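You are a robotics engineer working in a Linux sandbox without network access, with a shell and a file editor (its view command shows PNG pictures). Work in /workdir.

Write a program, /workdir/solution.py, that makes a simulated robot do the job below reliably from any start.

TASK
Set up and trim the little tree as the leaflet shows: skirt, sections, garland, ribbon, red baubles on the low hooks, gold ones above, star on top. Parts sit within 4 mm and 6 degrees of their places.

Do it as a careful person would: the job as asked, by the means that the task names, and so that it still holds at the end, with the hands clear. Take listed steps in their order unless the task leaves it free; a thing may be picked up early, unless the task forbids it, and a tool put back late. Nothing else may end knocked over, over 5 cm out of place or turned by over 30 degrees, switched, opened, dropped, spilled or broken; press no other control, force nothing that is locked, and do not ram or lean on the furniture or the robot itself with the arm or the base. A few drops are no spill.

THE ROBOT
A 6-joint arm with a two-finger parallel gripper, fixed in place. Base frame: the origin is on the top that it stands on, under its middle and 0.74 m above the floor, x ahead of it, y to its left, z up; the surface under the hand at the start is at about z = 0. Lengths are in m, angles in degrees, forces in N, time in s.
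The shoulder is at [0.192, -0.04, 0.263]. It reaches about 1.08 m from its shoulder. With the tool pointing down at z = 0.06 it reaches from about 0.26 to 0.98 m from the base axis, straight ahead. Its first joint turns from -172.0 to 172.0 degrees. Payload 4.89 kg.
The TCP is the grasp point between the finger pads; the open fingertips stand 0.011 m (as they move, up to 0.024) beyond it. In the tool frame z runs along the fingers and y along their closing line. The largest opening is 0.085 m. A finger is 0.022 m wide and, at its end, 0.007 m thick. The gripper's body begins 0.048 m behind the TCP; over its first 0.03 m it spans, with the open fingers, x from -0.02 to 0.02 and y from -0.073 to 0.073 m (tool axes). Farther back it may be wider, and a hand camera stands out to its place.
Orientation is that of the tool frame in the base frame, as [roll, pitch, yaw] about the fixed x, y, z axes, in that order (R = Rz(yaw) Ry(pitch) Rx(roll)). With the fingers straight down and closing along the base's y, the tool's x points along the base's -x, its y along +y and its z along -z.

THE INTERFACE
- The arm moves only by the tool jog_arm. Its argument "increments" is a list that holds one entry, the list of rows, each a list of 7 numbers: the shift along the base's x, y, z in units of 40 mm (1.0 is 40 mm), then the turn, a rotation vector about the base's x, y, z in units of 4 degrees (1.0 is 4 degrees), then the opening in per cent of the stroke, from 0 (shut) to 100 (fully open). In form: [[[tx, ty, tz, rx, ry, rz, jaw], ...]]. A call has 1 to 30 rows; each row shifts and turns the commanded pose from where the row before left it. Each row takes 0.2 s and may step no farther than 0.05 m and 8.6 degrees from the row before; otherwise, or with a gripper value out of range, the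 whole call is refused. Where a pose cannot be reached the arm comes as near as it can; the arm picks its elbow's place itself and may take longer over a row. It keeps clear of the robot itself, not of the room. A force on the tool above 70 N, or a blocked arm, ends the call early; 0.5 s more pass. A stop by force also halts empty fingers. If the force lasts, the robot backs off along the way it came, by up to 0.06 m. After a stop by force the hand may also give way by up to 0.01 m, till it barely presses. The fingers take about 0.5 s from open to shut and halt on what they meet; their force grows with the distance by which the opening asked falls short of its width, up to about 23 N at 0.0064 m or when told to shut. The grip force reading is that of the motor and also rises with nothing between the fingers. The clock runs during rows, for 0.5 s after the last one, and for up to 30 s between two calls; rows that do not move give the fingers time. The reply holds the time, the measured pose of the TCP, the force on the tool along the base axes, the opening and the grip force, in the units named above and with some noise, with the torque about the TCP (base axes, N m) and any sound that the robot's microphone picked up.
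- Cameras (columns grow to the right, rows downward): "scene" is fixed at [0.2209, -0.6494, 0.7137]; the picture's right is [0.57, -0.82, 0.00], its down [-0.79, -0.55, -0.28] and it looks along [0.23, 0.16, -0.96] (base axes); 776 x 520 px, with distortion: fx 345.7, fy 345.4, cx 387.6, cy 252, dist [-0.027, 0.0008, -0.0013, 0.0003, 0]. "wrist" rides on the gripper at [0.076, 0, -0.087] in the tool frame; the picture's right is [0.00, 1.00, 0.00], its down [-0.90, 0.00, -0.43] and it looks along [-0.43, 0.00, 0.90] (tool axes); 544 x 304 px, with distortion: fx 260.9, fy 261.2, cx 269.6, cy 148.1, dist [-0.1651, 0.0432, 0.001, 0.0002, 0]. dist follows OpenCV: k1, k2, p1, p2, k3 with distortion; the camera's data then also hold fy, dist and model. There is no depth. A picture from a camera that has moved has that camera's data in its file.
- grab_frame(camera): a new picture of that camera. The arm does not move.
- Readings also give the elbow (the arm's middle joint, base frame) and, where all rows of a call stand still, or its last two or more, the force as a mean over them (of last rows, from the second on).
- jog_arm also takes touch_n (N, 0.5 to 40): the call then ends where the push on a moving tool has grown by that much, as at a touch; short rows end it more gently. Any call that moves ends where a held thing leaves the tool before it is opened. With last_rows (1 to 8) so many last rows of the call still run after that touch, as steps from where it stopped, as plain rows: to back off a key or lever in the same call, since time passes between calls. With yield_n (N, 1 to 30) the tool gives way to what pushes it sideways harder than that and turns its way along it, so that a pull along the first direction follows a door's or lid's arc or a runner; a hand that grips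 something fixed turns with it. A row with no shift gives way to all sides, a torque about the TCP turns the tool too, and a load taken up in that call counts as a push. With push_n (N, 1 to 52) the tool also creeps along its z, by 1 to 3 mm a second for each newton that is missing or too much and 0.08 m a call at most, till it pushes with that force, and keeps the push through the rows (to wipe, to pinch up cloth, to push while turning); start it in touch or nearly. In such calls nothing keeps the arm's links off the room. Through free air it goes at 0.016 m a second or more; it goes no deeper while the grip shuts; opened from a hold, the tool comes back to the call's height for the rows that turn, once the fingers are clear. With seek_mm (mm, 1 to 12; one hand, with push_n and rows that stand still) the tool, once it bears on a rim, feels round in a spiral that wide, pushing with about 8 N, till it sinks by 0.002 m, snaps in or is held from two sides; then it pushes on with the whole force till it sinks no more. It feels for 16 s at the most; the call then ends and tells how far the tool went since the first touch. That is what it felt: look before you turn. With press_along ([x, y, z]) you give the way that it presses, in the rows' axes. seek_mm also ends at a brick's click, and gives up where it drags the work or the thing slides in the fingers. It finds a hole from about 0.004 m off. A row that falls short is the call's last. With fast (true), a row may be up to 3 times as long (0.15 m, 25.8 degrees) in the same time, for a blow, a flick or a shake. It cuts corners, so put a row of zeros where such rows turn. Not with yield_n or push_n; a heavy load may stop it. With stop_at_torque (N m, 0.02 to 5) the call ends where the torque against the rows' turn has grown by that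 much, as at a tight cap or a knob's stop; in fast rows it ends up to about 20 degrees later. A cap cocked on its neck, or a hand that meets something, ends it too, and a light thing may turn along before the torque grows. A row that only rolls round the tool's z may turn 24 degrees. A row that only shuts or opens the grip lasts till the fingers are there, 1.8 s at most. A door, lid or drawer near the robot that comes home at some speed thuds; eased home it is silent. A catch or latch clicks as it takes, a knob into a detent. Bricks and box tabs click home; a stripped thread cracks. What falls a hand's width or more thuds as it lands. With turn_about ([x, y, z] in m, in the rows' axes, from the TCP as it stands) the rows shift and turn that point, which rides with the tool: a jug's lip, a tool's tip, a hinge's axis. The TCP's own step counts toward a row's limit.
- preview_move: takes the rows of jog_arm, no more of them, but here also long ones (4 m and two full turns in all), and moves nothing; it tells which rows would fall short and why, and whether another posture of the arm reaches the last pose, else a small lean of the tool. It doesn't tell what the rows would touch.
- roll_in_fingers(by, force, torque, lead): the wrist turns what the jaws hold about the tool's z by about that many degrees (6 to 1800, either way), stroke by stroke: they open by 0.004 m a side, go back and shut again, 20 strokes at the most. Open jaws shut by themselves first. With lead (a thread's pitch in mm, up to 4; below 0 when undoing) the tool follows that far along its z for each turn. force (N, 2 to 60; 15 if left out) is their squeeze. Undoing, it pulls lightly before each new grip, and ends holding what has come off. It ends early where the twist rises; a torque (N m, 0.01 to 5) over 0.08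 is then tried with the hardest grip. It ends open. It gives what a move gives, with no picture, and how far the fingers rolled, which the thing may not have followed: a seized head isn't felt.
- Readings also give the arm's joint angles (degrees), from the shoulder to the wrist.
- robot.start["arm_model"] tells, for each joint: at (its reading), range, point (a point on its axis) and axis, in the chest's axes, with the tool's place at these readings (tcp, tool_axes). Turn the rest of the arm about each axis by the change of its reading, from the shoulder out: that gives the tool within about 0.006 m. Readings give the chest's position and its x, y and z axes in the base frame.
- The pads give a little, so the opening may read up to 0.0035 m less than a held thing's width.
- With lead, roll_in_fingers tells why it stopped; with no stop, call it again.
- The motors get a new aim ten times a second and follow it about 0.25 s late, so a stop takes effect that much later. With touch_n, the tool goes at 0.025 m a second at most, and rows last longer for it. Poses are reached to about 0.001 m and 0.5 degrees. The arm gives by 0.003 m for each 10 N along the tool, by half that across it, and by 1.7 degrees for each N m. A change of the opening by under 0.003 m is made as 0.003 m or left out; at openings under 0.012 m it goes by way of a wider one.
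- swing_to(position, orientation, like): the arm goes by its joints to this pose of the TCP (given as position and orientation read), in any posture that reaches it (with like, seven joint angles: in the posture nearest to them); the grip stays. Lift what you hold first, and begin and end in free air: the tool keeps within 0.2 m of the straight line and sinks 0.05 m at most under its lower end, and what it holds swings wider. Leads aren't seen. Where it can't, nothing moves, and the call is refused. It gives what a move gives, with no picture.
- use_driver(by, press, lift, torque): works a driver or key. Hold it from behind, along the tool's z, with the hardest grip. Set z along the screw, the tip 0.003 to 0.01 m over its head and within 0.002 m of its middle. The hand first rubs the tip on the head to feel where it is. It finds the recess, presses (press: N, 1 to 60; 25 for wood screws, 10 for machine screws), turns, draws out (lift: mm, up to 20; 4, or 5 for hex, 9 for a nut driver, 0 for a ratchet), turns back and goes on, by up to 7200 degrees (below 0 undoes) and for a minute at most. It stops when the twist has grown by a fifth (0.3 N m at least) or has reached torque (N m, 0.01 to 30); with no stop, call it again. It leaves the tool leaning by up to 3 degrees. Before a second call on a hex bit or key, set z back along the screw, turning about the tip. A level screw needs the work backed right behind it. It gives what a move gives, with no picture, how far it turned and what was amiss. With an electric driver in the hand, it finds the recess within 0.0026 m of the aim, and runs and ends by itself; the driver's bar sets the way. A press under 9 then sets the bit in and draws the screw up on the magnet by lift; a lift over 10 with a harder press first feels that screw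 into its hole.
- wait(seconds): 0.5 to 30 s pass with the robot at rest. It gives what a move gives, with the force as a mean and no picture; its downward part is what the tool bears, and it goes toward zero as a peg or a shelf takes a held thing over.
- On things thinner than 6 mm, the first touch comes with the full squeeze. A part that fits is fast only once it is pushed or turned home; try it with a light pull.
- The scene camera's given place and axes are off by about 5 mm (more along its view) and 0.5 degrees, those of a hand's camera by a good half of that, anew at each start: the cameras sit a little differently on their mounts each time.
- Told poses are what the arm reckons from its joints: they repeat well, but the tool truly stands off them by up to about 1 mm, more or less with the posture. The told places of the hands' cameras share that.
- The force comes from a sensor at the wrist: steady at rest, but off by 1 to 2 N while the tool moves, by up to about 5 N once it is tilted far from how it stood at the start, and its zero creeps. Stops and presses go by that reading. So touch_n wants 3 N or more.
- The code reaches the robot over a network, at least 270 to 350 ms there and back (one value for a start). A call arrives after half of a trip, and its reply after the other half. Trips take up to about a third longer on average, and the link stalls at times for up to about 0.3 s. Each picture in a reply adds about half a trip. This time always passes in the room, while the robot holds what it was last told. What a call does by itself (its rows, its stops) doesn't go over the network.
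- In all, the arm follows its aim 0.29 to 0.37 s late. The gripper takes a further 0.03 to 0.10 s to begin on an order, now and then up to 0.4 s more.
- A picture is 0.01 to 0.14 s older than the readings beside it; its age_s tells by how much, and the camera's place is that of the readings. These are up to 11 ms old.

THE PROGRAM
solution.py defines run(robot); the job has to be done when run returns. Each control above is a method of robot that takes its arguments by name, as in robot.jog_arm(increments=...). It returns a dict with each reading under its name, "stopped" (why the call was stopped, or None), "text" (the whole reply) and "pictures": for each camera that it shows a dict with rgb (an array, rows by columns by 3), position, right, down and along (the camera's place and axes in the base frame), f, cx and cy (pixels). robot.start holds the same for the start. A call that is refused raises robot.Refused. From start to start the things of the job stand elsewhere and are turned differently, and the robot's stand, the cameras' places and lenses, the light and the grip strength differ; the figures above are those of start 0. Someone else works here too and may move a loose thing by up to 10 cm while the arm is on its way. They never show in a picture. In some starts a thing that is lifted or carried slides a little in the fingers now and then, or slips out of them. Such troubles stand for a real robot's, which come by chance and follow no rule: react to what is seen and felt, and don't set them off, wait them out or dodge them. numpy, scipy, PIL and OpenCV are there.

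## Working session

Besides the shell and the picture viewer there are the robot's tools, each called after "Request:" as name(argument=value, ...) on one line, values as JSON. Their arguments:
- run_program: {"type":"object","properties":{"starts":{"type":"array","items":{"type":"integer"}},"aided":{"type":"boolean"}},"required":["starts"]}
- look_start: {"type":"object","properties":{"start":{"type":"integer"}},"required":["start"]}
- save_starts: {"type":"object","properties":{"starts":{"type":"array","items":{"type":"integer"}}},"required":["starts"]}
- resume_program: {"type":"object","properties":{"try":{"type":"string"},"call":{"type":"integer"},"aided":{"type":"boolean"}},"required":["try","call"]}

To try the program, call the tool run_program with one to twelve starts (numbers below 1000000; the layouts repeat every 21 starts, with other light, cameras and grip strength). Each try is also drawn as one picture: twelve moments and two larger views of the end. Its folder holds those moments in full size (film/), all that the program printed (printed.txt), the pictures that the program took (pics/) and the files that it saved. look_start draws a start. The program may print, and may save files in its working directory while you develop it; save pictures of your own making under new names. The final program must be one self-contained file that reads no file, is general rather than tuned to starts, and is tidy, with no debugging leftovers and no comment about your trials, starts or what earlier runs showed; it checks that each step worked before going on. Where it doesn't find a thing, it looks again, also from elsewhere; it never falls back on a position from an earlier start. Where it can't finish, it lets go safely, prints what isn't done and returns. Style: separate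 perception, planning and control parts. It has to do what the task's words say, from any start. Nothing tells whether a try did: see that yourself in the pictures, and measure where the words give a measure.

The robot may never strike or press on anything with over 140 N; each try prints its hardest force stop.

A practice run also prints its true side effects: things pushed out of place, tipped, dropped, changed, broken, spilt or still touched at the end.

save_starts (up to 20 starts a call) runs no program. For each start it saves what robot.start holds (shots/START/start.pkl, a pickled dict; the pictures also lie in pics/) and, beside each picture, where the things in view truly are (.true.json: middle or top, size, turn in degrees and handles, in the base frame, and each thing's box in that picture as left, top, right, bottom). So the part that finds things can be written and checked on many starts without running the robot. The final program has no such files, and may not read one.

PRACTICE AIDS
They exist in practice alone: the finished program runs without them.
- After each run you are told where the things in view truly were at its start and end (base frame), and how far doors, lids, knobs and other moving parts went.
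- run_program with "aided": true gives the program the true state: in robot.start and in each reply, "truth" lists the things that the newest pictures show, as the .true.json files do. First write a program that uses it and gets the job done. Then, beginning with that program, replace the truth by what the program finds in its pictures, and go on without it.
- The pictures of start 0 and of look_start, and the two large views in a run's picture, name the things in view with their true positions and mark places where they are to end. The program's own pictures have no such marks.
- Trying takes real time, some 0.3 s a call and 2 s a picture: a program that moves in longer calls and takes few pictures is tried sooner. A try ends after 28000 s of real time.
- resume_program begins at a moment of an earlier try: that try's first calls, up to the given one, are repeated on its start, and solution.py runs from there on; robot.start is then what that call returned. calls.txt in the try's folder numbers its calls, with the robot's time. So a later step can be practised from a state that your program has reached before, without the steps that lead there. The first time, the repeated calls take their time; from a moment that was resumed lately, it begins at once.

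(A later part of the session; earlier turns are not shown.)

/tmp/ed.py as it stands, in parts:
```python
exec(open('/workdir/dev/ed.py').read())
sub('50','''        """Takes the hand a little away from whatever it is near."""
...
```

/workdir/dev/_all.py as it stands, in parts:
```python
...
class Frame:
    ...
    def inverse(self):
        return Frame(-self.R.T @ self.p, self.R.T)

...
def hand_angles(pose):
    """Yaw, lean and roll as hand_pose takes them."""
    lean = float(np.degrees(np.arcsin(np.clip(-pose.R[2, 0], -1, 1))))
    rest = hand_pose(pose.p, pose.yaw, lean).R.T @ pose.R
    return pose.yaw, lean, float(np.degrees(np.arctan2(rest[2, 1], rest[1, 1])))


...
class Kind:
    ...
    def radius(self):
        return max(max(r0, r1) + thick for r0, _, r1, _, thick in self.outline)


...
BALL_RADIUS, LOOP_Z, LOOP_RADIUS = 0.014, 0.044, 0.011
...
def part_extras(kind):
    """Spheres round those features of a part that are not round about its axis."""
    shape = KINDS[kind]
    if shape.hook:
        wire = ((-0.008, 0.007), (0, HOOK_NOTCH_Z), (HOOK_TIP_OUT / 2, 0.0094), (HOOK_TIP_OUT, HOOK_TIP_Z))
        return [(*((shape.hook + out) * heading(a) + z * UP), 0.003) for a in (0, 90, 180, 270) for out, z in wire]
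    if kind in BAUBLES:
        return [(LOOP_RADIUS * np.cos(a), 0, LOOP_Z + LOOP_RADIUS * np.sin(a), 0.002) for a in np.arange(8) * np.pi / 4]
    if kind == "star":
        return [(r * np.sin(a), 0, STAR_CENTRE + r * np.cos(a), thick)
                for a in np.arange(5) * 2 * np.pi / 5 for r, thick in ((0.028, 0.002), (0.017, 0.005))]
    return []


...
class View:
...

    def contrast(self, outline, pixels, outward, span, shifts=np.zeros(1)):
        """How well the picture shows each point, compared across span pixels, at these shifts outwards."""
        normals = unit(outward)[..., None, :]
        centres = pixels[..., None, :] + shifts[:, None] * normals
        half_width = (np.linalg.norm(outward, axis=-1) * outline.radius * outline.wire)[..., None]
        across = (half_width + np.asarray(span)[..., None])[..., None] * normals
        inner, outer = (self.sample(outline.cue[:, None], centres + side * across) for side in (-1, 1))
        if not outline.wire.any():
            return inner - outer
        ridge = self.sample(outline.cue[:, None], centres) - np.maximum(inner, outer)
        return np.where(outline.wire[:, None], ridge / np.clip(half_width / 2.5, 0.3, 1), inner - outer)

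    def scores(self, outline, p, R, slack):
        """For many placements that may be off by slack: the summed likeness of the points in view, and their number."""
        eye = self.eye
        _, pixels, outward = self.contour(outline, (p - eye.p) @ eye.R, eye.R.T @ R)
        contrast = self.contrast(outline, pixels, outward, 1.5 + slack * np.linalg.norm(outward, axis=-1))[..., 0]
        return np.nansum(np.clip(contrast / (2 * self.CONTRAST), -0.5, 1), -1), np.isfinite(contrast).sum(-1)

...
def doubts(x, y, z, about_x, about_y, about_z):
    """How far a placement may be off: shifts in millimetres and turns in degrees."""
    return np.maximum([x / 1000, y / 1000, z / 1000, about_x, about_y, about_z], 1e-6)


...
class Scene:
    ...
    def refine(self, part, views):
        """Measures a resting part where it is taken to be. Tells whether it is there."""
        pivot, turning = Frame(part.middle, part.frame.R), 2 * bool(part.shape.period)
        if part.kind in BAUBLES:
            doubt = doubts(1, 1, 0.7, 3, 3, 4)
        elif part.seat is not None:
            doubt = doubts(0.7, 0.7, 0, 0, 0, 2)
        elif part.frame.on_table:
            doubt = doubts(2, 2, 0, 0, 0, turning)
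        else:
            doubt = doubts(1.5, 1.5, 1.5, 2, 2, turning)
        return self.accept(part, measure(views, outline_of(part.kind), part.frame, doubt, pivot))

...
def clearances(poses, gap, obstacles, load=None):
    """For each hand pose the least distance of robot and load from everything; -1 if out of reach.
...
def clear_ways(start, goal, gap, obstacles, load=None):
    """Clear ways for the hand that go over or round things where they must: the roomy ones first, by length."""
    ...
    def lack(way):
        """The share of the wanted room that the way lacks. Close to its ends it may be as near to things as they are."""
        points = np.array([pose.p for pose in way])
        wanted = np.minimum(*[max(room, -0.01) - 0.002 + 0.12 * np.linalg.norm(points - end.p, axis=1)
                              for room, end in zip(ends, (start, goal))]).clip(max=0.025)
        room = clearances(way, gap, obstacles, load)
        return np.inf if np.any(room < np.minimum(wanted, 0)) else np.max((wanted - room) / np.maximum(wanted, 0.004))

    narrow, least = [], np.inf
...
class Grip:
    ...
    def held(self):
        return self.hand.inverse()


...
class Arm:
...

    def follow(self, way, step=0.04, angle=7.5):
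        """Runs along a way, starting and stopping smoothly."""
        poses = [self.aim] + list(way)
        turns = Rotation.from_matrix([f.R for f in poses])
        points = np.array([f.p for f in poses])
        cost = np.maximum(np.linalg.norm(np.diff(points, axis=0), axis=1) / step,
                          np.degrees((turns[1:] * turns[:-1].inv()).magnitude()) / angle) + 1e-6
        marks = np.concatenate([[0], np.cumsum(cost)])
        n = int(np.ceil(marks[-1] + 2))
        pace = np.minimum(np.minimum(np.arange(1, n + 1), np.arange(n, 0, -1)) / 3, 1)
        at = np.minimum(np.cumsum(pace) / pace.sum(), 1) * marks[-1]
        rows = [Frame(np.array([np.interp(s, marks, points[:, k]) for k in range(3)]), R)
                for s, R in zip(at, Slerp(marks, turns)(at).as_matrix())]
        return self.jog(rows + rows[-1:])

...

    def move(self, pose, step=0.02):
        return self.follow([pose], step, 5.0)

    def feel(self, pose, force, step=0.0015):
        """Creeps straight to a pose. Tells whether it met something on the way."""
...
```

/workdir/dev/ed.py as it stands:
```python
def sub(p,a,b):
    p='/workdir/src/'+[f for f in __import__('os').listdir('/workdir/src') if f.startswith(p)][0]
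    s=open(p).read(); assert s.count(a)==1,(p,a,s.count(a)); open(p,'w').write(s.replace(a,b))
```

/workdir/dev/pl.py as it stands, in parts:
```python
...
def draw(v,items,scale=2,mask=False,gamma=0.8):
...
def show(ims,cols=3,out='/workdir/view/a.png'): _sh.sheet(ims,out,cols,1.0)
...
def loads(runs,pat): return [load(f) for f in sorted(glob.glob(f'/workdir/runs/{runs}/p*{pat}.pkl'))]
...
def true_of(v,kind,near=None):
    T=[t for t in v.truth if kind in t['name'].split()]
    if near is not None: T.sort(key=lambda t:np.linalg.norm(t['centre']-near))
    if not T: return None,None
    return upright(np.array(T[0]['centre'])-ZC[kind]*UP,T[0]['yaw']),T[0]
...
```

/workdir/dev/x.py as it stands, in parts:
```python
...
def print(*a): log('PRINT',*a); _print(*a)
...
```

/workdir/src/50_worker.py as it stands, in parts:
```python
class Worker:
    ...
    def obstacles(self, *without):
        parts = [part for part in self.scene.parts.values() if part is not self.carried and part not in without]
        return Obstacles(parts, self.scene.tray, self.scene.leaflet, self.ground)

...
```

```bash
cd /workdir && cat src/50_worker.py
```

```text
class Worker:
    """Moves the hand among the things of the scene, looks at them, and takes and carries them."""

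    def __init__(self, robot):
        self.arm = Arm(robot)
        self.scene = Scene()
        self.camera = Camera()
        self.ground = 0.0      # nothing is planned below this height
        self.carried = None    # the part in the hand
        self.planned = self.grip = None    # how it was to be gripped, and how it is
        self.origin = None     # where it rested before
        self.spent = set()     # pairs of part and grip that have failed

    # --- Moving ---

    def obstacles(self, *without):
        parts = [part for part in self.scene.parts.values() if part is not self.carried and part not in without]
        return Obstacles(parts, self.scene.tray, self.scene.leaflet, self.ground)

    @property
    def load(self):
        return self.carried and load_spheres(self.carried.kind, self.grip.held)

    def check_hold(self):
        """Raises a failure if the carried part has left the fingers."""
        part = self.carried
        if part and self.arm.gap < EMPTY_GAP:
            part.frame, part.astray, self.carried = upright((self.arm.pose @ self.grip.held).p * [1, 1, 0]), True, None
            raise Failure(f"the {part.name} slipped out of the fingers")

    def go(self, way, step=0.04, angle=7.5):
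        """Runs along a way through free air, and checks that the hand and its load have arrived."""
        arm = self.arm
        arrived = arm.follow(way, step, angle)
        if not arrived or np.linalg.norm(arm.pose.p - way[-1].p) > 0.0012:
            arm.rest()
        arm.reckon()
        self.check_hold()
        if not arrived or np.linalg.norm(arm.pose.p - way[-1].p) > 0.003:
            raise Failure("the hand was held up on its way")

    def feel(self, pose, force, step=0.0015):
        """Creeps to a pose. If it meets something, tells how far short of the pose the hand is then."""
        met = self.arm.feel(pose, force, step)
        self.check_hold()
        short = float(np.linalg.norm(self.arm.pose.p - pose.p))
        return short if met or short > 0.003 else 0.0

    def way_to(self, goal, then=()):
        """A clear way that the robot agrees to, with the poses that are to follow it; None if there is none."""
        gap = self.arm.gap if self.carried else max(self.arm.gap, self.arm.opening)
        ways = clear_ways(self.arm.pose, goal, gap, self.obstacles(), self.load)
        return next((way for way in islice(ways, 5) if self.arm.can_follow(way, then)), None)

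    def withdraw(self):
        """Takes the hand a little away from whatever it is near."""
        self.arm.reckon()
        ways = withdrawing_ways(self.arm.pose, self.arm.gap, self.obstacles(), self.load)
        if way := next(filter(self.arm.can_follow, ways), None):
            self.feel(way[-1], 10, 0.005)
            self.arm.reckon()

    def push(self, point, direction, distance):
        """Pushes a light thing, by about this distance, with the side of the shut fingers till they are at the point."""
        self.arm.opening = 0.0
        for stroke in pushing_ways(point, direction, distance + 0.008, self.obstacles()):
            way = self.way_to(stroke[0], stroke[1:])
            if way:
                self.go(way)
                if not self.feel(stroke[-2], 5, 0.003):
                    self.feel(stroke[-1], 6, 0.0007)
                return self.go(stroke[-2::-1], 0.006, 5)
        raise Failure("there is no room to push")

    # --- Looking ---

    def look(self):
        return View(self.arm.picture(), self.arm.pose, self.arm.gap, self.camera)

    def look_from(self, poses):
        way = next(filter(None, map(self.way_to, poses[:24:3])), None)
        if way is None:
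            raise Failure("there is no place to look from")
        self.go(way)
        return self.look()

    def look_at(self, target, distance, yaw=0.0, lean=FROM_ABOVE, keep_yaw=False):
        loose_yaw = None if keep_yaw else self.arm.pose.yaw
        return self.look_from(viewing_poses(np.array(target), distance, yaw, lean, self.obstacles(), loose_yaw))

    def look_round(self, part, distance, count):
        """Slanting views of a loose part from different sides."""
        poses, views = slanting_poses(part.middle, distance, self.arm.pose.yaw, self.obstacles(), self.obstacles(part)), []
        while len(views) < count:
            views.append(self.look_from(poses))
            poses = [pose for pose in poses if np.linalg.norm(pose(CAMERA_AT) - views[-1].eye.p) > 0.6 * distance]
        return views

    def overview(self, yaw, x=0.33):
        return [self.look_at([x, y, 0], 0.48, yaw, -10, True) for y in (-0.8, -0.45, -0.1)]

    def survey(self):
        """Finds the leaflet and the kit from high up, and calibrates the camera on the stand."""
        scene, stand = self.scene, self.scene.parts["stand"]
        self.go([self.arm.pose.raised(max(0.0, 0.37 - self.arm.pose.p[2]))])
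        self.ground = LEAFLET_HEIGHT * np.cos(np.radians(LEAFLET_LEAN)) - 0.02
        for yaw, x in ((180, 0.33), (90, 0.25), (-90, 0.4)):
            views = self.overview(yaw, x)
            if scene.spot_kit(views):
                break
        for sideways in ((-0.55, -0.75), (-0.9, -0.7, -0.5), (-0.6, -0.4, -0.2)):
            scene.leaflet = scene.leaflet or find_leaflet([self.look_at([0.05, y, 0.08], 0.5, 0, 15, True) for y in sideways])
        if scene.leaflet is None or any(part.frame is None for part in scene.parts.values()):
            raise Failure("the leaflet or some of the kit is not to be seen")
        self.ground = 0.0
        for _ in range(3):
            close = [self.look_at(stand.frame.p, 0.25, yaw, 0, True) for yaw in (0, 90, 180, -120)]
            if calibrate([(stand, close)] + [(part, views) for part in scene.of_kind("skirt", "garland")]) > LEAST_SHARE["stand"]:
                stand.fitted = True
                scene.spot_kit(views)
                return
            self.locate(stand)
        raise Failure("the stand cannot be measured")

    def locate(self, part):
        """Measures a loose part from close by. Where it is no longer in its place, it is sought further afield."""
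        for _ in range(4):
            before = part.middle
            if not self.sight(part):
                self.search(part)
            elif np.linalg.norm(part.middle - before) < 0.02:
                return
        raise Failure(f"the {part.name} cannot be made out")

    def sight(self, part):
        """Looks for a loose part about where it was. Tells whether it was found."""
        scene, before = self.scene, part.middle
        distance = 0.19 if part.kind in TRINKETS else 0.2 + 1.1 * part.shape.radius
        if part.seat is not None:
            if not scene.spot_tray([self.look_at(scene.tray.p, 0.26)], scene.tray.p, 0.13):
                return False
            if not part.astray or np.linalg.norm(part.middle - before) > 0.005:
                return True
        elif not part.astray:
            if part.kind in TRINKETS or scene.spot_level(part, [self.look_at(part.frame.p, distance)], before, 0.13):
                return True
        views = self.look_round(part, distance, 3)
        if part.seat is not None and scene.refine(part, views):
            return True
        part.seat = None
        return scene.spot_fallen(part, views, before, 0.13, closely=True)

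    def search(self, part):
        """Seeks a loose part, or the tray that it is in: round its last place, under the tree and all over the table."""
        scene, foot = self.scene, self.scene.parts["stand"].frame.p

        def spot(views, *where):
            return scene.spot_tray(views, *where) if part.seat is not None else scene.spot_fallen(part, views, *where)

        if spot(self.look_round(part, 0.38, 2), part.middle, 0.25):
            return
        for yaw in range(0, 360, 90) if part.kind in TRINKETS else ():
            if spot([self.look_at(foot + 0.08 * heading(yaw), 0.3, yaw + side, 30) for side in (-25, 25)], foot, 0.25):
                return
        if not any(spot(self.overview(yaw), *EVERYWHERE) for yaw in (180, 90)):
            raise Failure(f"the {part.name} is not to be found")

    # --- Handling ---

    def choose_grip(self, part, grips, entries):
        """A grip with which the part can be taken, carried and set in its place, and the way to it; None if there is none."""
        obstacles = self.obstacles(part)
        grips = [grip for grip in grips if (part, grip) not in self.spent] or grips
        for _, grip in rank_grips(part, grips, entries, obstacles, 10):
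            hand = part.frame @ grip.hand
            taking = [hand] + leaving_poses(part, hand)
            self.arm.opening = grip.opening
            way = self.way_to(hand.backed(APPROACH), taking)
            for entry in rank_entries(entries, grip, obstacles, hand)[:3 * bool(way)]:
                placing = placing_poses(entry, grip)
                carrying = next(clear_ways(taking[-1], placing[0], grip.width, obstacles, load_spheres(part.kind, grip.held)), None)
                if carrying and self.arm.can_follow(way + taking + carrying, placing):
                    return grip, way
        return None

    def take(self, part, choice):
        """Grips a part, lifts it and measures how it sits in the hand."""
        if choice is None:
            raise Failure(f"there is no way to grip the {part.name}")
        arm, (grip, way) = self.arm, choice
        try:
            self.go(way)
            short = self.close_on(part, grip)
        except Failure:
            part.astray = True
            self.spent.add((part, grip))
            raise
        self.carried, self.origin = part, part.frame
        self.planned, self.grip = grip, replace(grip, hand=grip.hand.backed(short))
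        leaving = leaving_poses(part, arm.aim)
        part.seat, part.hook, part.fitted = None, None, False
        self.go(leaving, 0.006)
        self.gauge()

    def close_on(self, part, grip):
        """Looks once more, goes in and shuts the fingers. Tells how far short of the planned grip they are."""
        if not self.scene.refine(part, [self.look()]):
            raise Failure(f"the {part.name} is not where it was")
        hand = part.frame @ grip.hand
        if self.feel(hand.backed(0.02), 5, 0.004) or (short := self.feel(hand, 5)) > 0.005:
            raise Failure(f"the hand met something on its way to the {part.name}")
        self.arm.grip(0)
        if abs(self.arm.gap - grip.width) > 0.003 or self.arm.gap < EMPTY_GAP:
            self.arm.grip(grip.opening)
            raise Failure(f"the fingers missed the {part.name}")
        return short

    def gauge(self):
        """Measures how the carried part sits in the hand."""
        part = self.carried
        if abs(self.arm.gap - self.grip.width) > 0.006:
            raise Failure(f"the {part.name} has shifted in the fingers")
        view = self.look()
        near, far = (measure_held(view, part.kind, self.grip.held, wider) for wider in (1.0, 3.0))
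        fix = far if far.hits > 2 * near.hits + 2 else near
        if convincing(fix, part.kind):
            self.grip = replace(self.grip, hand=fix.frame.inverse())

    def hand_for(self, frame):
        return frame @ self.grip.hand

    def carry(self, entries):
        """Carries the part to the start of the first of these entries that can be reached."""
        for entry in entries[:6]:
            placing = placing_poses(entry, self.grip)
            if way := self.way_to(placing[0], placing[1:]):
                self.go(way)
                return entry
        raise Failure(f"there is no way to carry the {self.carried.name}")

    def bring(self, ranked_entries):
        """Carries the part to an entry that is still clear once it is known how the part sits in the hand there."""
        for _ in range(3):
            entry = self.carry(ranked_entries())
            self.gauge()
            placing = placing_poses(entry, self.grip)
            if clearances(placing, self.grip.release, self.obstacles()).min() > -0.005 and self.arm.can_follow(placing):
                return entry
        raise Failure(f"there is no room to set the {self.carried.name} in")

    def fetch(self, part, choice, entries):
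        """Takes a part and brings it to the best of these entries."""
        self.take(part, choice)
        return self.bring(lambda: rank_entries(entries, self.grip, self.obstacles(), self.arm.pose))

    def let_go(self, sink=0.0):
        """Opens the fingers and draws them back. With sink, they first loosen and let the part slide that far down."""
        part, arm = self.carried, self.arm
        self.check_hold()
        part.frame, part.astray, self.carried = arm.pose @ self.grip.held, True, None
        if sink:
            arm.grip(self.grip.width + 0.003)
            self.feel(arm.aim.raised(-sink), 5)
        arm.grip(self.grip.release)
        try:
            self.go([arm.aim.backed(self.grip.retreat)], 0.008, 5)
        except Failure:
            self.withdraw()

    def put_back(self):
        """Sets the carried part down where it was taken or, if there is no way there, under the hand."""
        above = self.origin.raised(0.03)
        way = self.way_to(self.hand_for(above)) or self.way_to(above @ self.planned.hand)
        if way:
            self.go(way)
        self.feel(self.arm.pose.raised(-self.arm.pose.p[2]), 5)
        self.let_go()
```

```bash
cd /workdir && cat src/55_job.py; cat dev/x.py dev/mk.sh dev/sum.sh dev/ed.py dev/drop.py dev/pl.py
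```

```text
class Job(Worker):
    """The steps of the leaflet."""
    ORDER = ("stand", "skirt", "large", "garland", "middle", "ribbon", "small", "red", "gold", "star")
    RING_SLACK = 0.002         # a ring that lies further off the trunk's axis is pushed to the middle
    HOOK_SLACK = 2.5           # a middle section that is turned further from the large one is turned back
    LEAN_SLACK = 4.5           # a bauble that leans further on its hook is hung again

    def __init__(self, robot):
        super().__init__(robot)
        self.tried = Counter()     # how often each pair of bauble and hook has been taken up

    @property
    def tree(self):
        """The foot of the tree, turned like the large section."""
        return upright(self.scene.parts["stand"].frame.p * [1, 1, 0], self.scene.parts["large"].frame.yaw)

    def next_kind(self):
        return next((kind for kind in self.ORDER if not all(part.fitted for part in self.scene.of_kind(kind))), None)

    def build(self):
        """Works through the steps, taking each up again after a trouble."""
        tries, troubled = Counter(), False
        while kind := self.next_kind():
            tries[kind] += 1
            if tries[kind] > 4 + 3 * len(self.scene.of_kind(kind)):
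                raise Failure("the same step keeps failing")
            try:
                if troubled:
                    self.free_hand()
                    self.check_tree()
                self.fit(kind)
                troubled = False
            except Failure as trouble:
                print(f"Trouble: {trouble}.")
                troubled = True

    def fit(self, kind):
        part = self.scene.of_kind(kind)[0]
        if kind == "stand":
            self.survey()
        elif kind in BAUBLES:
            self.hang(kind)
        elif kind in RINGS:
            self.lay_ring(part)
        elif kind == "star":
            self.check_baubles()
            self.align_hooks()
            self.stack(part)
        else:
            self.stack(part)

    def free_hand(self):
        self.withdraw()
        if self.carried:
            self.put_back()

    def stand_back(self):
        """Leaves the hand empty and well clear of the tree."""
        with suppress(Failure):
            self.free_hand()
        if self.scene.parts["stand"].fitted:
            with suppress(Failure):
                self.look_at(self.tree(0.2 * UP), 0.45, 90, 20)

    # --- Checks ---

    def check_tree(self):
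        """Takes note if the tree has been moved."""
        for _ in range(2 * self.scene.parts["stand"].fitted):
            if not self.scene.spot_tree([self.look_at(self.tree(0.1 * UP), 0.4, yaw, FROM_ABOVE, True) for yaw in (0, 180)]):
                return

    def check_place(self, part, view=None):
        """Makes sure that a part is in its place on the tree, in a view at hand or else from several sides."""
        part.fitted = (view is not None and self.scene.confirm(part, view)) or any(
            self.scene.confirm(part, self.look_at(*stance)) for stance in checking_views(part, self.tree.p))
        if not part.fitted:
            part.astray, part.hook = True, None
            raise Failure(f"the {part.name} is not in its place")

    def check_baubles(self):
        for part in sorted(self.scene.of_kind(*BAUBLES), key=lambda part: bearing(part.frame.p - self.tree.p)):
            self.check_place(part)

    def measure_hooks(self, section, view):
        """Measures how a section on the tree is turned, and with it the places of its baubles."""
        self.check_place(section, view)
        for part in self.scene.of_kind(*BAUBLES):
            if part.fitted and TIER[part.kind] == section.kind:
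                part.frame = hung_frame(section, part.hook)

    # --- Steps ---

    def bring_to_tree(self, part):
        scene, tree = self.scene, self.tree
        self.locate(part)
        if part.kind == "large":
            tree = min((upright(tree.p, yaw) for yaw in np.arange(0, 90, 10.0)),
                       key=lambda tree: trimming_cost(tree, scene.of_kind(*TRINKETS), scene.tray, scene.leaflet))
        if part.frame.on_table:
            scene.places.append(part.frame.p)
        grips, entries = grips_for(part.kind), stacking_entries(part.kind, tree)
        choice = self.choose_grip(part, grips, entries)
        if choice is None and part.kind == "star":
            self.shift(part, entries)
            self.locate(part)
            choice = self.choose_grip(part, grips, entries)
        return self.fetch(part, choice, entries)

    def stack(self, part):
        """Slides a part on to the peg of the one below. Where it meets the peg's top, it is tried a little aside."""
        entry, hover = self.bring_to_tree(part), part.shape.sleeve + 0.004
        self.go([self.hand_for(entry[0])], 0.005, 5)
        for shift in [np.zeros(3), *(0.004 * heading(np.arange(0, 360, 60)))]:
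            seated = self.hand_for(entry[-1]).shifted(shift)
            self.go([seated.raised(hover)], 0.005, 5)
            short = self.feel(seated.raised(-0.012), 12) - 0.012
            if -0.0055 < short < 0.013:
                break
            self.go([Frame(self.arm.pose.p + (hover - short) * UP, seated.R)], 0.005, 5)
            if short < 0:
                raise Failure(f"there is nothing under the {part.name}")
        else:
            raise Failure(f"the {part.name} does not slide home")
        self.let_go(self.grip.sink + short * (short > 0.003))
        part.frame = upright(self.tree(part.shape.seat * UP), part.frame.yaw)
        self.check_place(part)

    def lay_ring(self, part):
        """Lays a ring round the trunk, and pushes it to the middle if it has settled aside."""
        entry = self.bring_to_tree(part)
        seated = self.hand_for(entry[-1])
        self.go([self.hand_for(entry[0]), seated.raised(0.01)], 0.01, 5)
        self.feel(seated, 4)
        self.let_go()
        part.frame = upright(self.tree(part.shape.seat * UP), part.frame.yaw)
        radius, height = RING_RIM[part.kind]
        off = self.ring_offset(part)
        for _ in range(3):
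            if np.linalg.norm(off) > self.RING_SLACK:
                self.push(self.tree.p + radius * unit(off) + (part.shape.seat + height) * UP, -unit(off), np.linalg.norm(off))
                off = self.ring_offset(part)
        if np.linalg.norm(off) > 0.0035:
            raise Failure(f"the {part.name} does not stay in the middle")
        part.fitted = True

    def ring_offset(self, part):
        """How far a ring lies off the tree's axis, as seen from opposite sides."""
        for yaws in ((0, 180), (90, -90)):
            views = [self.look_at(part.frame.p, 0.16 + part.shape.radius, yaw, 0, True) for yaw in yaws]
            if self.scene.confirm(part, *views):
                return (part.middle - self.tree.p) * [1, 1, 0]
        part.astray = True
        raise Failure(f"the {part.name} is not in its place")

    def hang(self, kind):
        """Hangs one more bauble of a kind, straight. One that cannot be taken the right way is first set down elsewhere."""
        scene, section = self.scene, self.scene.parts[TIER[kind]]
        loose = [part for part in scene.of_kind(kind) if not part.fitted]
        for part in loose:
            if part.hook is not None:
                return self.check_place(part)
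            if part.astray:
                self.locate(part)
        free = [k for k in range(4) if k not in [part.hook for part in scene.of_kind(kind)]]
        _, part, hook = min(plan_hanging(loose, section, free, self.obstacles(*loose)),
                            key=lambda option: option[0] + 1.5 * self.tried[option[1:]])
        self.tried[part, hook] += 1
        notch, outward = hook_notch(section, hook)
        self.measure_hooks(section, self.look_at(notch, 0.22, bearing(outward), 5))
        self.locate(part)
        entries = hanging_entries(section, hook)
        choice = self.choose_grip(part, hanging_grips(part, entries, self.obstacles(part)), entries)
        if choice is None:
            return self.shift(part, entries)
        for _ in range(3):
            self.take(part, choice)
            lean = self.hook_on(section, hook)
            choice = abs(lean) > self.LEAN_SLACK and self.choose_grip(part, grips_for(kind), entries)
            if not choice:
                return

    def hook_on(self, section, hook):
        """Puts the carried bauble on a hook. Tells how far it leans to the side there."""
        part, hung = self.carried, hung_frame(section, hook)
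        entry = self.bring(lambda: eased_entries(hanging_entries(section, hook), self.grip, self.planned, self.obstacles()))
        threading = [self.hand_for(frame) for frame in entry]
        try:
            self.go(threading, 0.004)
            self.let_go()
        finally:
            if self.carried:
                self.go(threading[1::-1], 0.004)
            else:
                part.frame, part.hook = hung, hook
        view = self.look_at(*checking_views(part, self.tree.p)[0])
        self.check_place(part, view)
        return measure_lean(view, part.kind, hung)

    def shift(self, part, entries):
        """Sets a bauble or the star down where it can be taken for one of these entries."""
        scene = self.scene
        pockets = [scene.tray(pocket) for pocket in free_pockets([other for other in scene.in_pockets if other is not part])]
        for rests in resting_entries(part, pockets, scene.places, entries, self.obstacles(part)):
            if choice := self.choose_grip(part, spare_grips(part), rests):
                break
        else:
            raise Failure(f"there is no way to grip the {part.name}")
        rest = self.fetch(part, choice, rests)
        self.go([self.hand_for(rest[0])], 0.005, 5)
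        self.feel(self.hand_for(rest[-1].raised(-0.008)), 4)
        self.let_go()

    def align_hooks(self):
        """Turns the middle section by one of its hooks till these stand over those of the large one."""
        large, middle = self.scene.parts["large"], self.scene.parts["middle"]
        for pushes in range(4):
            view = self.look_at(middle.frame.p, 0.36)
            for section in (large, middle):
                self.measure_hooks(section, view)
            off = wrap(middle.frame.yaw - large.frame.yaw, 90)
            if abs(off) < self.HOOK_SLACK or pushes == 3:
                return
            yaw = large.frame.yaw + 90 * round((45 - large.frame.yaw) / 90)
            radius, direction = middle.shape.hook + 0.012, heading(yaw - 90 * np.sign(off))
            self.push(middle.frame.p + radius * heading(yaw) + 0.005 * UP - 0.0013 * direction, direction, radius * np.radians(abs(off)))


def run(robot):
    job = Job(robot)
    try:
        job.build()
    except Failure as trouble:
        print(f"Giving up: {trouble}.")
    job.stand_back()
    undone = [part.name for part in job.scene.parts.values() if not part.fitted]
    print("Not in place: " + ", ".join(undone) + "." if undone else "The tree is set up and trimmed.")

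# ---- dev instrumentation ----
import pickle, sys, time, traceback
_log=open('log.txt','w')
def log(*a): _log.write(' '.join(map(str,a))+'\n'); _log.flush()
_print=print
def print(*a): log('PRINT',*a); _print(*a)
np.set_printoptions(precision=4,suppress=True,linewidth=220)
ZC={'large':0.0465,'middle':0.0435,'small':0.0495,'garland':0.005,'red':0.028,'gold':0.028,'skirt':0.022,'ribbon':0.009,'star':0.039,'stand':0.047}
class D: n=0; job=None; truth=[]; seen={}; final={}
def _err(kind,frame):
    if kind=='fallen star': kind='star'
    if kind in ('ball','loop') and D.truth:
        c=frame(0.028*UP); t=min([t for t in D.truth if 'mini' in t['name']] or D.truth,key=lambda t:np.linalg.norm(t['centre']-c))
        return 'err %.0f %.0f %.0f tilt %.0f/%.0f'%(*(1000*(c-t['centre'])),frame.tilt,t['tilt'])
    if kind not in ZC or not D.truth: return ''
    c=frame(ZC[kind]*UP); T=sorted([t for t in D.truth if kind in t['name'].split()],key=lambda t:np.linalg.norm(t['centre']-c))
    if not T: return 'unseen'
    t=T[0]; return 'err %.0f %.0f %.0f y%.0f tilt %.0f/%.0f'%(*(1000*(c-t['centre'])),wrap(frame.yaw-t['yaw'],KINDS[kind].period or 1e-9),frame.tilt,t['tilt'])
def _picture(self):
    r=self.robot.grab_frame(camera='wrist'); d=dict(r['pictures']['wrist']); l=self.reading; j=D.job
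    st=[f.name for f in traceback.extract_stack() if f.name not in ('_picture','look','look_at','look_from','look_round','<listcomp>','<genexpr>','<lambda>','wrapped')][-2:]
    D.truth=r.get('truth') or []
    d.update(truth=D.truth,tcp=l['position'],ori=l['orientation'],gap=l['finger_gap'],held=(j.grip.held.p,j.grip.held.R) if j.carried else None,carried=j.carried and j.carried.name,
        mount=(j.camera.mount.p,j.camera.mount.R),white=j.camera.white,tray=j.scene.tray and (j.scene.tray.p,j.scene.tray.R),
        parts={n:(p.kind,p.frame and p.frame.p,p.frame and p.frame.R,p.fitted) for n,p in j.scene.parts.items()})
    D.n+=1; tag=f'p{D.n:03d}_{D.cur}_'+'_'.join(st); pickle.dump(d,open(tag+'.pkl','wb')); log('  #',tag,'t',l['t'],'hand',np.round(self.pose.p,3),np.round(hand_angles(self.pose)))
    for t in D.truth:
        if 'bauble' in t['name']: continue
        o=D.seen.get(t['name']); c=np.array([*t['centre'],t['yaw']]); D.seen[t['name']]=c
        if o is not None and (np.linalg.norm((o-c)[:3])>0.0025 or abs(wrap((o-c)[3]))>2.5) and D.cur not in t['name']: log('   !! MOVED',tag,t['name'],np.round((c-o)*[1e3,1e3,1e3,1]),t.get('tilt'))
    for t in D.truth:
        if 'bauble' in t['name'] and t['centre'][2]>0.045 and D.cur in ('star','final'): D.final[(t['name'],round(t['centre'][0],2),round(t['centre'][1],2))]=t['tilt']
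    return r['pictures']['wrist']
Arm.picture=_picture; D.cur='survey'
def _wrap(owner,name,after=None,before=None):
    f=owner[name] if isinstance(owner,dict) else getattr(owner,name)
    def wrapped(*a,**k):
        if before: before(*a,**k)
        r=f(*a,**k)
        if after: after(r,*a,**k)
        return r
    if isinstance(owner,dict): owner[name]=wrapped
    else: setattr(owner,name,wrapped)
G=globals()
def _conv(r,fix,kind):
    if fix is None: log('     fix',kind,'None'); return
    key=(id(fix),fix.hits)
    if D.__dict__.get('last')==key: return
    D.last=key; inhand=D.job.carried is not None and D.job.carried.kind==kind
    f=D.job.arm.pose@fix.frame if inhand else fix.frame
    ch=''
    if inhand: d=D.job.grip.hand@fix.frame; ch='change %s %s'%(np.round(1000*d.p,1),np.round(Rotation.from_matrix(d.R).as_rotvec(degrees=True),1))
    log('     fix',kind,'OK' if r else '!!NO','%.2f/%.0f'%(fix.share,fix.sought),np.round(f.p,4),'yaw %.1f tilt %.1f'%(f.yaw,f.tilt),_err(kind,f),ch)
_wrap(G,'convincing',_conv)
_wrap(G,'calibrate',lambda r,s:log('mount',D.job.camera.mount.p,Rotation.from_matrix(D.job.camera.mount.R).as_rotvec(degrees=True),'share %.2f'%r,_err('stand',s[0][0].frame)))
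_wrap(G,'find_leaflet',lambda r,v:log('leaflet',r and (r.p,r.yaw)))
_wrap(G,'measure_hanging',lambda r,v,k,h:log('     hung %.2f'%r.share,np.round(1000*(h.inverse()@r.frame)([0,0,0.014])-[0,0,14],1),'lat %.1f'%np.degrees((h.inverse()@r.frame).R[0,2]),_err(k,r.frame)))
def _cur(name): D.cur=name.split()[0]; log('==',name,'t',D.job.arm.reading['t'],'cpu %.0f'%time.process_time())
_wrap(Job,'fit',before=lambda s,k:_cur(k)); _wrap(Job,'stand_back',before=lambda s:_cur('final')); _wrap(Job,'shift',before=lambda s,p,e:log('NOTE shift',p.name))
_wrap(Job,'ring_offset',lambda r,s,p:log('   ring off',np.round(1000*r,1)))
_wrap(Worker,'push',before=lambda s,p,d,l:log('NOTE push',D.cur,'%.1f'%(1000*l)))
_wrap(Worker,'check_hold',before=lambda s:s.carried and s.arm.gap<EMPTY_GAP and log('NOTE slip at',s.arm.pose.p,'from',s.origin.p))
_wrap(Worker,'choose_grip',lambda r,s,p,*a:log('   grip',p.name,'None') if r is None else log('   grip',p.name,np.round(hand_angles(r[0].hand)),'world',np.round(hand_angles(p.frame@r[0].hand))))
def _jog(r,s,poses,**o):
    l=s.reading
    if not r or o: log('     jog',o,'t',l['t'],l['position'],'left',np.round(1000*(poses[-1].p-s.pose.p),1),'F',l['wrist_force'],'gap',l['finger_gap'],str(l['stopped'])[:70])
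_wrap(Arm,'jog',_jog)
_wrap(Arm,'can_follow',lambda r,s,p,*a: r or log('     !! preview refused',np.round(p[-1].p,3)))
_wrap(Job,'__init__',lambda r,s,robot:setattr(D,'job',s))
_run=run
def run(robot):
    try: _run(robot)
    except Exception: log(traceback.format_exc()); raise
    finally: log('FINAL bauble tilts',list(D.final.values())); log('END t',D.job.arm.reading['t'],'cpu %.0f'%time.process_time())
_wrap(G,'measure_lean',lambda r,v,k,h:log('NOTE lean' if abs(r)>3 else '     lean','%.1f'%r,_err(k,h)))
_wrap(Arm,'grip',lambda r,s,o: o==0 and log('     shut to',s.gap))
#!/bin/bash
cd /workdir; cat src/*.py "$@" > solution.py; python3 -m py_compile solution.py
#!/bin/bash
# compact log summary
for d in "$@"; do echo "## $d"; grep -E "PRINT|NOTE|!!|Error|line [0-9]+|END|hanging|FINAL" $d/log.txt | sed -e 's/  */ /g' | cut -c1-150; done
def sub(p,a,b):
    p='/workdir/src/'+[f for f in __import__('os').listdir('/workdir/src') if f.startswith(p)][0]
    s=open(p).read(); assert s.count(a)==1,(p,a,s.count(a)); open(p,'w').write(s.replace(a,b))
# ---- dev: injected drops ----
class DR: todo=None; rng=None
def _bring_drop(s,entries):
    if DR.rng is None:
        DR.rng=np.random.default_rng(int(abs(s.scene.parts['stand'].frame.p[0]*1e7))); DR.todo=DROPS(DR.rng); log('NOTE drops',DR.todo)
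    k=s.carried.kind
    if k not in DR.todo or not entries or (k in BAUBLES and DR.rng.random()<0.4 and sum(p.fitted for p in s.scene.of_kind(k))<3): return
    DR.todo.remove(k); way=s.way_to(placing_poses(entries[0],s.grip)[0])
    if not way: return
    f=DR.rng.uniform(*SPAN); s.go(way[:1+int(f*(len(way)-1))]); log('NOTE drop',s.carried.name,'%.2f'%f,(s.arm.pose@s.grip.held).p,'tree',s.tree.p[:2])
    s.arm.grip(s.arm.gap+0.015); s.arm.rest(); s.arm.grip(0); s.check_hold()
_wrap(Worker,'bring',before=_bring_drop)
exec(open('/workdir/dev/lib.py').read())
import sys,time
sys.path.insert(0,'/workdir/dev')
import sheet as _sh
RUNS=['011_start1','013_start0','013_start4','013_start13','013_start14']
def files(run,pat): return sorted(glob.glob(f'/workdir/runs/{run}/p*{pat}*.pkl'))
def mkview(f,cam):
    d=pickle.load(open(f,'rb'))
    hand=Frame(np.array(d['tcp']),Rotation.from_euler('xyz',d['ori'],degrees=True).as_matrix())
    v=View(d,hand,d['gap'],cam); v.name=f.split('/')[-1][:-4]; v.gap=d['gap']
    v.parts={n:Part(n,k,None if p is None else Frame(p,R),fitted=ft) for n,(k,p,R,ft) in d.get('parts',{}).items()}
    v.held=None if d.get('held') is None else Frame(*d['held'])
    v.truth=d.get('truth') or []
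    return v
def draw(v,items,scale=2,mask=False,gamma=0.8):
    im=(255*(v.data['rgb'][:,:,::-1]/255.)**gamma).astype(np.uint8)
    if mask: im[np.isnan(v.cues[0])]=im[np.isnan(v.cues[0])]//2+np.array([100,0,100],np.uint8)
    im=cv2.resize(im,None,fx=scale,fy=scale,interpolation=cv2.INTER_CUBIC)
    for o,f in items:
        g=v.eye.inverse()@f; _,px,_=v.contour(o,g.p,g.R)
        for u in px:
            if np.all(np.abs(u)<2000): cv2.circle(im,tuple(int(round(c*16)) for c in (u+0.5)*scale-0.5),14,(255,255,0),-1,cv2.LINE_AA,4)
    cv2.putText(im,v.name,(4,14),0,0.5,(255,0,255),1)
    return im
def show(ims,cols=3,out='/workdir/view/a.png'): _sh.sheet(ims,out,cols,1.0)
MOUNTS=pickle.load(open('/workdir/dev/mounts.pkl','rb'))
_cams={}
def camera(run):
    if run not in _cams:
        c=_cams[run]=Camera(nudge(MOUNTS[run][0])); mkview(files(run,'002')[0],c)
    return _cams[run]
def views(run,*pats): return [mkview(f,camera(run)) for p in pats for f in files(run,p)]
def rectify(v,frame,ex,ey,o,xr,yr,res=0.0004,gamma=0.7,grid=0.02,zf=None):
    xs=np.arange(xr[0],xr[1],res); ys=np.arange(yr[1],yr[0],-res)
    X=np.asarray(o)+xs[None,:,None]*np.asarray(ex)+ys[:,None,None]*np.asarray(ey)
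    if zf: X[...,2]=zf(np.hypot(X[...,0],X[...,1]))
    uv=v.pixels((v.eye.inverse()@frame)(X)).astype(np.float32)
    im=cv2.remap(v.data['rgb'][:,:,::-1].copy(),uv[...,0],uv[...,1],cv2.INTER_CUBIC)
    im=(255*(im/255.)**gamma).astype(np.uint8); ov=im.copy()
    for x in np.arange(np.ceil(xr[0]/grid)*grid,xr[1],grid):
        c=int(round((x-xr[0])/res)); cv2.line(ov,(c,0),(c,im.shape[0]),(255,255,0),1)
        for i in (im,ov): cv2.putText(i,f'{x*1000:.0f}',(c+2,12),0,0.35,(255,0,0),1)
    for y in np.arange(np.ceil(yr[0]/grid)*grid,yr[1],grid):
        r=int(round((yr[1]-y)/res)); cv2.line(ov,(0,r),(im.shape[1],r),(255,255,0),1)
        for i in (im,ov): cv2.putText(i,f'{y*1000:.0f}',(2,r-2),0,0.35,(0,0,255),1)
    return cv2.addWeighted(im,0.75,ov,0.25,0)
def load(f):
    d=pickle.load(open(f,'rb')); v=mkview(f,Camera(Frame(*d['mount']),d['white'])); v.carried=d['carried']; v.tray=d['tray'] and Frame(*d['tray']); v.run=f.split('/')[-2]; return v
def loads(runs,pat): return [load(f) for f in sorted(glob.glob(f'/workdir/runs/{runs}/p*{pat}.pkl'))]
ZC={'large':0.0465,'middle':0.0435,'small':0.0495,'garland':0.005,'red':0.028,'gold':0.028,'skirt':0.022,'ribbon':0.009,'star':0.039,'stand':0.047}
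def true_of(v,kind,near=None):
    T=[t for t in v.truth if kind in t['name'].split()]
    if near is not None: T.sort(key=lambda t:np.linalg.norm(t['centre']-near))
    if not T: return None,None
    return upright(np.array(T[0]['centre'])-ZC[kind]*UP,T[0]['yaw']),T[0]
def state(run,n):
    d=pickle.load(open(glob.glob(f'/workdir/runs/{run}/p{n:03d}*')[0],'rb'))
    P={n:Part(n,k,Frame(p,R),fitted=f) for n,(k,p,R,f) in d['parts'].items()}
    hand=Frame(np.array(d['tcp']),Rotation.from_euler('xyz',d['ori'],degrees=True).as_matrix())
    return P,Frame(*d['tray']),hand,d['held'] and Frame(*d['held']),d
def slacks(poses):
    p,R=stacked(poses); a,l=solve_arm(p,R); near,far=arm_spheres(*l); h=placed_spheres(hand_spheres(STROKE),p,R)
    o=dict(joint=0.003*np.minimum(a-JOINT_LOW,JOINT_HIGH-a).min(1),mast=mast_room(p,*l),hf=sphere_clearance(h,far)-0.01,hc=sphere_clearance(h,COLUMN)-0.012,nc=sphere_clearance(near,COLUMN)-0.024,hp=box_clearance(*PLATE,h)-0.002,ap=box_clearance(*PLATE,np.concatenate([near,far[:,:4]],1))-0.025)
    return {k:np.round(1000*v).astype(int).tolist() for k,v in o.items() if v.min()<0.02},np.round(a[[0,3,-1]]).astype(int).tolist()
```

```bash
cd /workdir && cp -r src /tmp/src_038 && cat > /tmp/e1.py <<'EOF'
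exec(open('/workdir/dev/ed.py').read())
sub('20','''        contrast = self.contrast(outline, pixels, outward, 1.5 + slack * np.linalg.norm(outward, axis=-1))[..., 0]
''','''        fine = outline.wire.all() and outline.radius.max() < 0.001
        shifts = np.array([-1.2, 0.0, 1.2] if fine else [0.0])
        contrast = self.contrast(outline, pixels, outward, 1.5 + slack * np.linalg.norm(outward, axis=-1), shifts).max(-1)
''')
sub('20','''span, shifts=np.zeros(1)):''','''span, shifts):''')
sub('28','''            doubt = doubts(1, 1, 0.7, 3, 3, 4)
''','''            doubt = doubts(1, 1, 0.7, 3, 3, 4) if part.astray else doubts(1, 1, 0.7, 0.7, 0.7, 1.5)
''')
sub('10','''        return [(LOOP_RADIUS * np.cos(a), 0, LOOP_Z + LOOP_RADIUS * np.sin(a), 0.002) for a in np.arange(8) * np.pi / 4]
''','''        wire = [(LOOP_RADIUS * np.cos(a), 0, LOOP_Z + LOOP_RADIUS * np.sin(a), 0.002) for a in np.arange(8) * np.pi / 4]
        return wire + [(0, 0, LOOP_Z, 0.005)]
''')
EOF
python3 /tmp/e1.py; grep -n "contrast(" src/*.py; ls runs | tail -50 | tr '\n' ' '; cat dev/t_loop.py | head -40
```

```text
src/20_view.py:151:    def contrast(self, outline, pixels, outward, span, shifts):
src/20_view.py:169:        contrast = self.contrast(outline, pixels, outward, 1.5 + slack * np.linalg.norm(outward, axis=-1), shifts).max(-1)
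src/20_view.py:176:        contrast = self.contrast(outline, pixels, outward, 1.5, shifts)
023_start31 023_start32 023_start33 023_start36 024_start19 024_start22 024_start27 024_start28 025_start14 025_start19 025_start26 025_start27 025_start7 025_start9 026_start9 027_start9 028_start30 028_start35 028_start37 028_start38 029_start30 029_start35 029_start37 029_start38 030_start35 031_start35 032_start30 032_start35 032_start37 032_start39 032_start40 032_start42 033_start43 033_start46 033_start48 033_start49 033_start51 033_start55 033_start56 033_start61 034_start56 035_start55 036_start51 037_start0 038_start40 038_start43 038_start51 038_start55 038_start56 038_start61 exec(open('/workdir/dev/pl.py').read())
import re,os
def cases():
  out=[]
  for lg in sorted(glob.glob('/workdir/runs/0[234]*/log.txt')):
    L=open(lg).read().split('\n'); run=lg.split('/')[-2]
    for i,l in enumerate(L):
        if 'fix loop' in l and 'fix ball OK' in L[i-1]:
            pics=[m[1] for m in (re.search(r'# (p\d+)_',x) for x in L[max(0,i-4):i]) if m]
            c=np.array([float(x) for x in re.search(r'\[(.*?)\]',L[i-1])[1].split()])+0.014*UP
            if len(pics)==3: out.append((run,pics,c))
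  return out
def views_of(run,pics,c):
    V=[load(glob.glob(f'/workdir/runs/{run}/{p}_*')[0]) for p in pics]
    oth=[p for p in V[0].parts.values() if p.kind in BAUBLES and p.frame is not None and np.linalg.norm(p.middle-c)>0.02]
    T=[t for v in V for t in v.truth if 'mini' in t['name']]
    return [v.without(oth) for v in V],min(T,key=lambda t:np.linalg.norm(t['centre']-c)) if T else None
def report(f,t): return '%4.1f/%2d e%4.1f'%(f.hits,f.sought,1000*np.linalg.norm(f.frame(0.028*UP)-t['centre'])) if f else 'None          '
```

```bash
cd /workdir && cat > /tmp/e2.py <<'EOF'
exec(open('/workdir/dev/ed.py').read())
sub('30','''        wanted = np.minimum(*[max(room, -0.01) - 0.002 + 0.12 * np.linalg.norm(points - end.p, axis=1)
                              for room, end in zip(ends, (start, goal))]).clip(max=0.025)
        room = clearances(way, gap, obstacles, load)
        return np.inf if np.any(room < np.minimum(wanted, 0)) else np.max((wanted - room) / np.maximum(wanted, 0.004))
''','''        needed, wanted = (np.minimum(*[max(room, -0.01) - 0.002 + gain * np.linalg.norm(points - end.p, axis=1)
                                       for room, end in zip(ends, (start, goal))]).clip(max=most)
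                          for gain, most in ((0.12, 0.0), (0.25, 0.025)))
        room = clearances(way, gap, obstacles, load)
        return np.inf if np.any(room < needed) else np.max((wanted - room) / np.maximum(wanted, 0.004))
''')
sub('40','''    def follow(self, way, step=0.04, angle=7.5):
        """Runs along a way, starting and stopping smoothly."""
        poses = [self.aim] + list(way)
''','''    def follow(self, way, step):
        """Runs along a way in rows of this length (one for all of it, or one for each leg), starting and stopping smoothly."""
        poses, angle = [self.aim] + list(way), np.clip(300 * step, 3.0, 7.5)
''')
sub('40','''    def move(self, pose, step=0.02):
        return self.follow([pose], step, 5.0)

''','')
sub('50','''    def go(self, way, step=0.04, angle=7.5):
        """Runs along a way through free air, and checks that the hand and its load have arrived."""
        arm = self.arm
        arrived = arm.follow(way, step, angle)
''','''    @property
    def gap(self):
        """The widest that the fingers will be on the next move."""
        return self.arm.gap if self.carried else max(self.arm.gap, self.arm.opening)

    def pace(self, way):
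        """The length of the rows along a way. They are short where there is little room, since the arm cuts corners."""
        room = clearances(way, self.gap, self.obstacles(), self.load)
        return np.clip(1.6 * ndimage.minimum_filter1d(room, 3), 0.005, 0.04)

    def go(self, way, step=None):
        """Runs along a way through free air, and checks that the hand and its load have arrived."""
        arm = self.arm
        arrived = arm.follow(way, step or self.pace(way))
''')
sub('50','''        gap = self.arm.gap if self.carried else max(self.arm.gap, self.arm.opening)
        ways = clear_ways(self.arm.pose, goal, gap, self.obstacles(), self.load)
''','''        ways = clear_ways(self.arm.pose, goal, self.gap, self.obstacles(), self.load)
''')
EOF
python3 /tmp/e2.py; sed -i -E 's/(self\.go\(.*, 0\.0[0-9]+), 5\)/\1)/' src/50_worker.py src/55_job.py; grep -n "self.go(" src/*.py; grep -n "\.move(\|\.force\|\.rest()" src/*.py dev/x.py dev/drop.py
```

```text
src/50_worker.py:80:                self.go(way)
src/50_worker.py:83:                return self.go(stroke[-2::-1], 0.006)
src/50_worker.py:95:        self.go(way)
src/50_worker.py:116:        self.go([self.arm.pose.raised(max(0.0, 0.37 - self.arm.pose.p[2]))])
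src/50_worker.py:203:            self.go(way)
src/50_worker.py:213:        self.go(leaving, 0.006)
src/50_worker.py:248:                self.go(way)
src/50_worker.py:277:            self.go([arm.aim.backed(self.grip.retreat)], 0.008)
src/50_worker.py:286:            self.go(way)
src/55_job.py:115:        self.go([self.hand_for(entry[0])], 0.005)
src/55_job.py:118:            self.go([seated.raised(hover)], 0.005)
src/55_job.py:122:            self.go([Frame(self.arm.pose.p + (hover - short) * UP, seated.R)], 0.005)
src/55_job.py:135:        self.go([self.hand_for(entry[0]), seated.raised(0.01)], 0.01)
src/55_job.py:191:            self.go(threading, 0.004)
src/55_job.py:195:                self.go(threading[1::-1], 0.004)
src/55_job.py:212:        self.go([self.hand_for(rest[0])], 0.005)
src/40_arm.py:89:        return self.force
src/50_worker.py:48:            arm.rest()
dev/drop.py:11:    s.arm.grip(s.arm.gap+0.015); s.arm.rest(); s.arm.grip(0); s.check_hold()
```

```bash
cd /workdir && dev/mk.sh && cat > /tmp/s1.py <<'EOF'
exec(open('/workdir/dev/pl.py').read())
V=loads('03[2-8]*','star_*gauge')
print(len(V))
V=[v for v in V if 'bring' in v.name]
ims=[]
for v in V[:16]:
    t=true_of(v,'star')[1]
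    print(v.run,v.name,np.round(hand_angles(v.hand)),np.round(hand_angles(v.held.inverse())),t and (t['yaw'],t['tilt']))
    im=draw(v,[],1)[:, 100:444]
    cv2.putText(im,v.run,(4,30),0,0.5,(255,0,255),1)
    ims.append(im)
show(ims,4)
EOF
python3 /tmp/s1.py
```

```text
33
032_start40 p163_star_bring_gauge [-160.   69.    0.] [90. 69.  0.] (-71.0, 2)
032_start42 p158_star_bring_gauge [-130.   15.   -0.] [-180.   15.    0.] (-131.0, 1)
033_start43 p135_star_bring_gauge [-170.  -32.    1.] [ -0. -32.   0.] (-170.0, 1)
033_start46 p104_star_bring_gauge [-110.   15.   -0.] [180.  15.  -0.] (70.0, 1)
033_start48 p125_star_bring_gauge [-91. -15.   0.] [ -0. -15.   0.] (-90.0, 0)
033_start49 p104_star_bring_gauge [  1. -67.  -0.] [ 91. -67.   0.] (-91.0, 1)
033_start51 p309_star_bring_gauge [107. -67.  -2.] [ 92. -68.  -2.] (11.0, 1)
033_start61 p385_star_bring_gauge [ 21. -68.  -1.] [ 90. -68.  -1.] (-70.0, 1)
038_start40 p115_star_bring_gauge [131. -68.  -0.] [ 90. -67.  -0.] (41.0, 1)
038_start43 p111_star_bring_gauge [-140.   30.   -0.] [180.  30.  -1.] (40.0, 1)
038_start51 p102_star_bring_gauge [ 22. -68.  -2.] [ 93. -68.  -3.] (-78.0, 19)
038_start51 p202_star_bring_gauge [ 36. -80.  -3.] [-88. -80.  -3.] (-59.0, 1)
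038_start55 p131_star_bring_gauge [50. 58. -0.] [-20.  58.  -1.] (70.0, 2)
038_start56 p132_star_bring_gauge [175.  15.  -0.] [180.  15.  -0.] (-8.0, 0)
038_start61 p109_star_bring_gauge [ 22. -68.  -1.] [ 91. -68.  -1.] (-71.0, 1)
```

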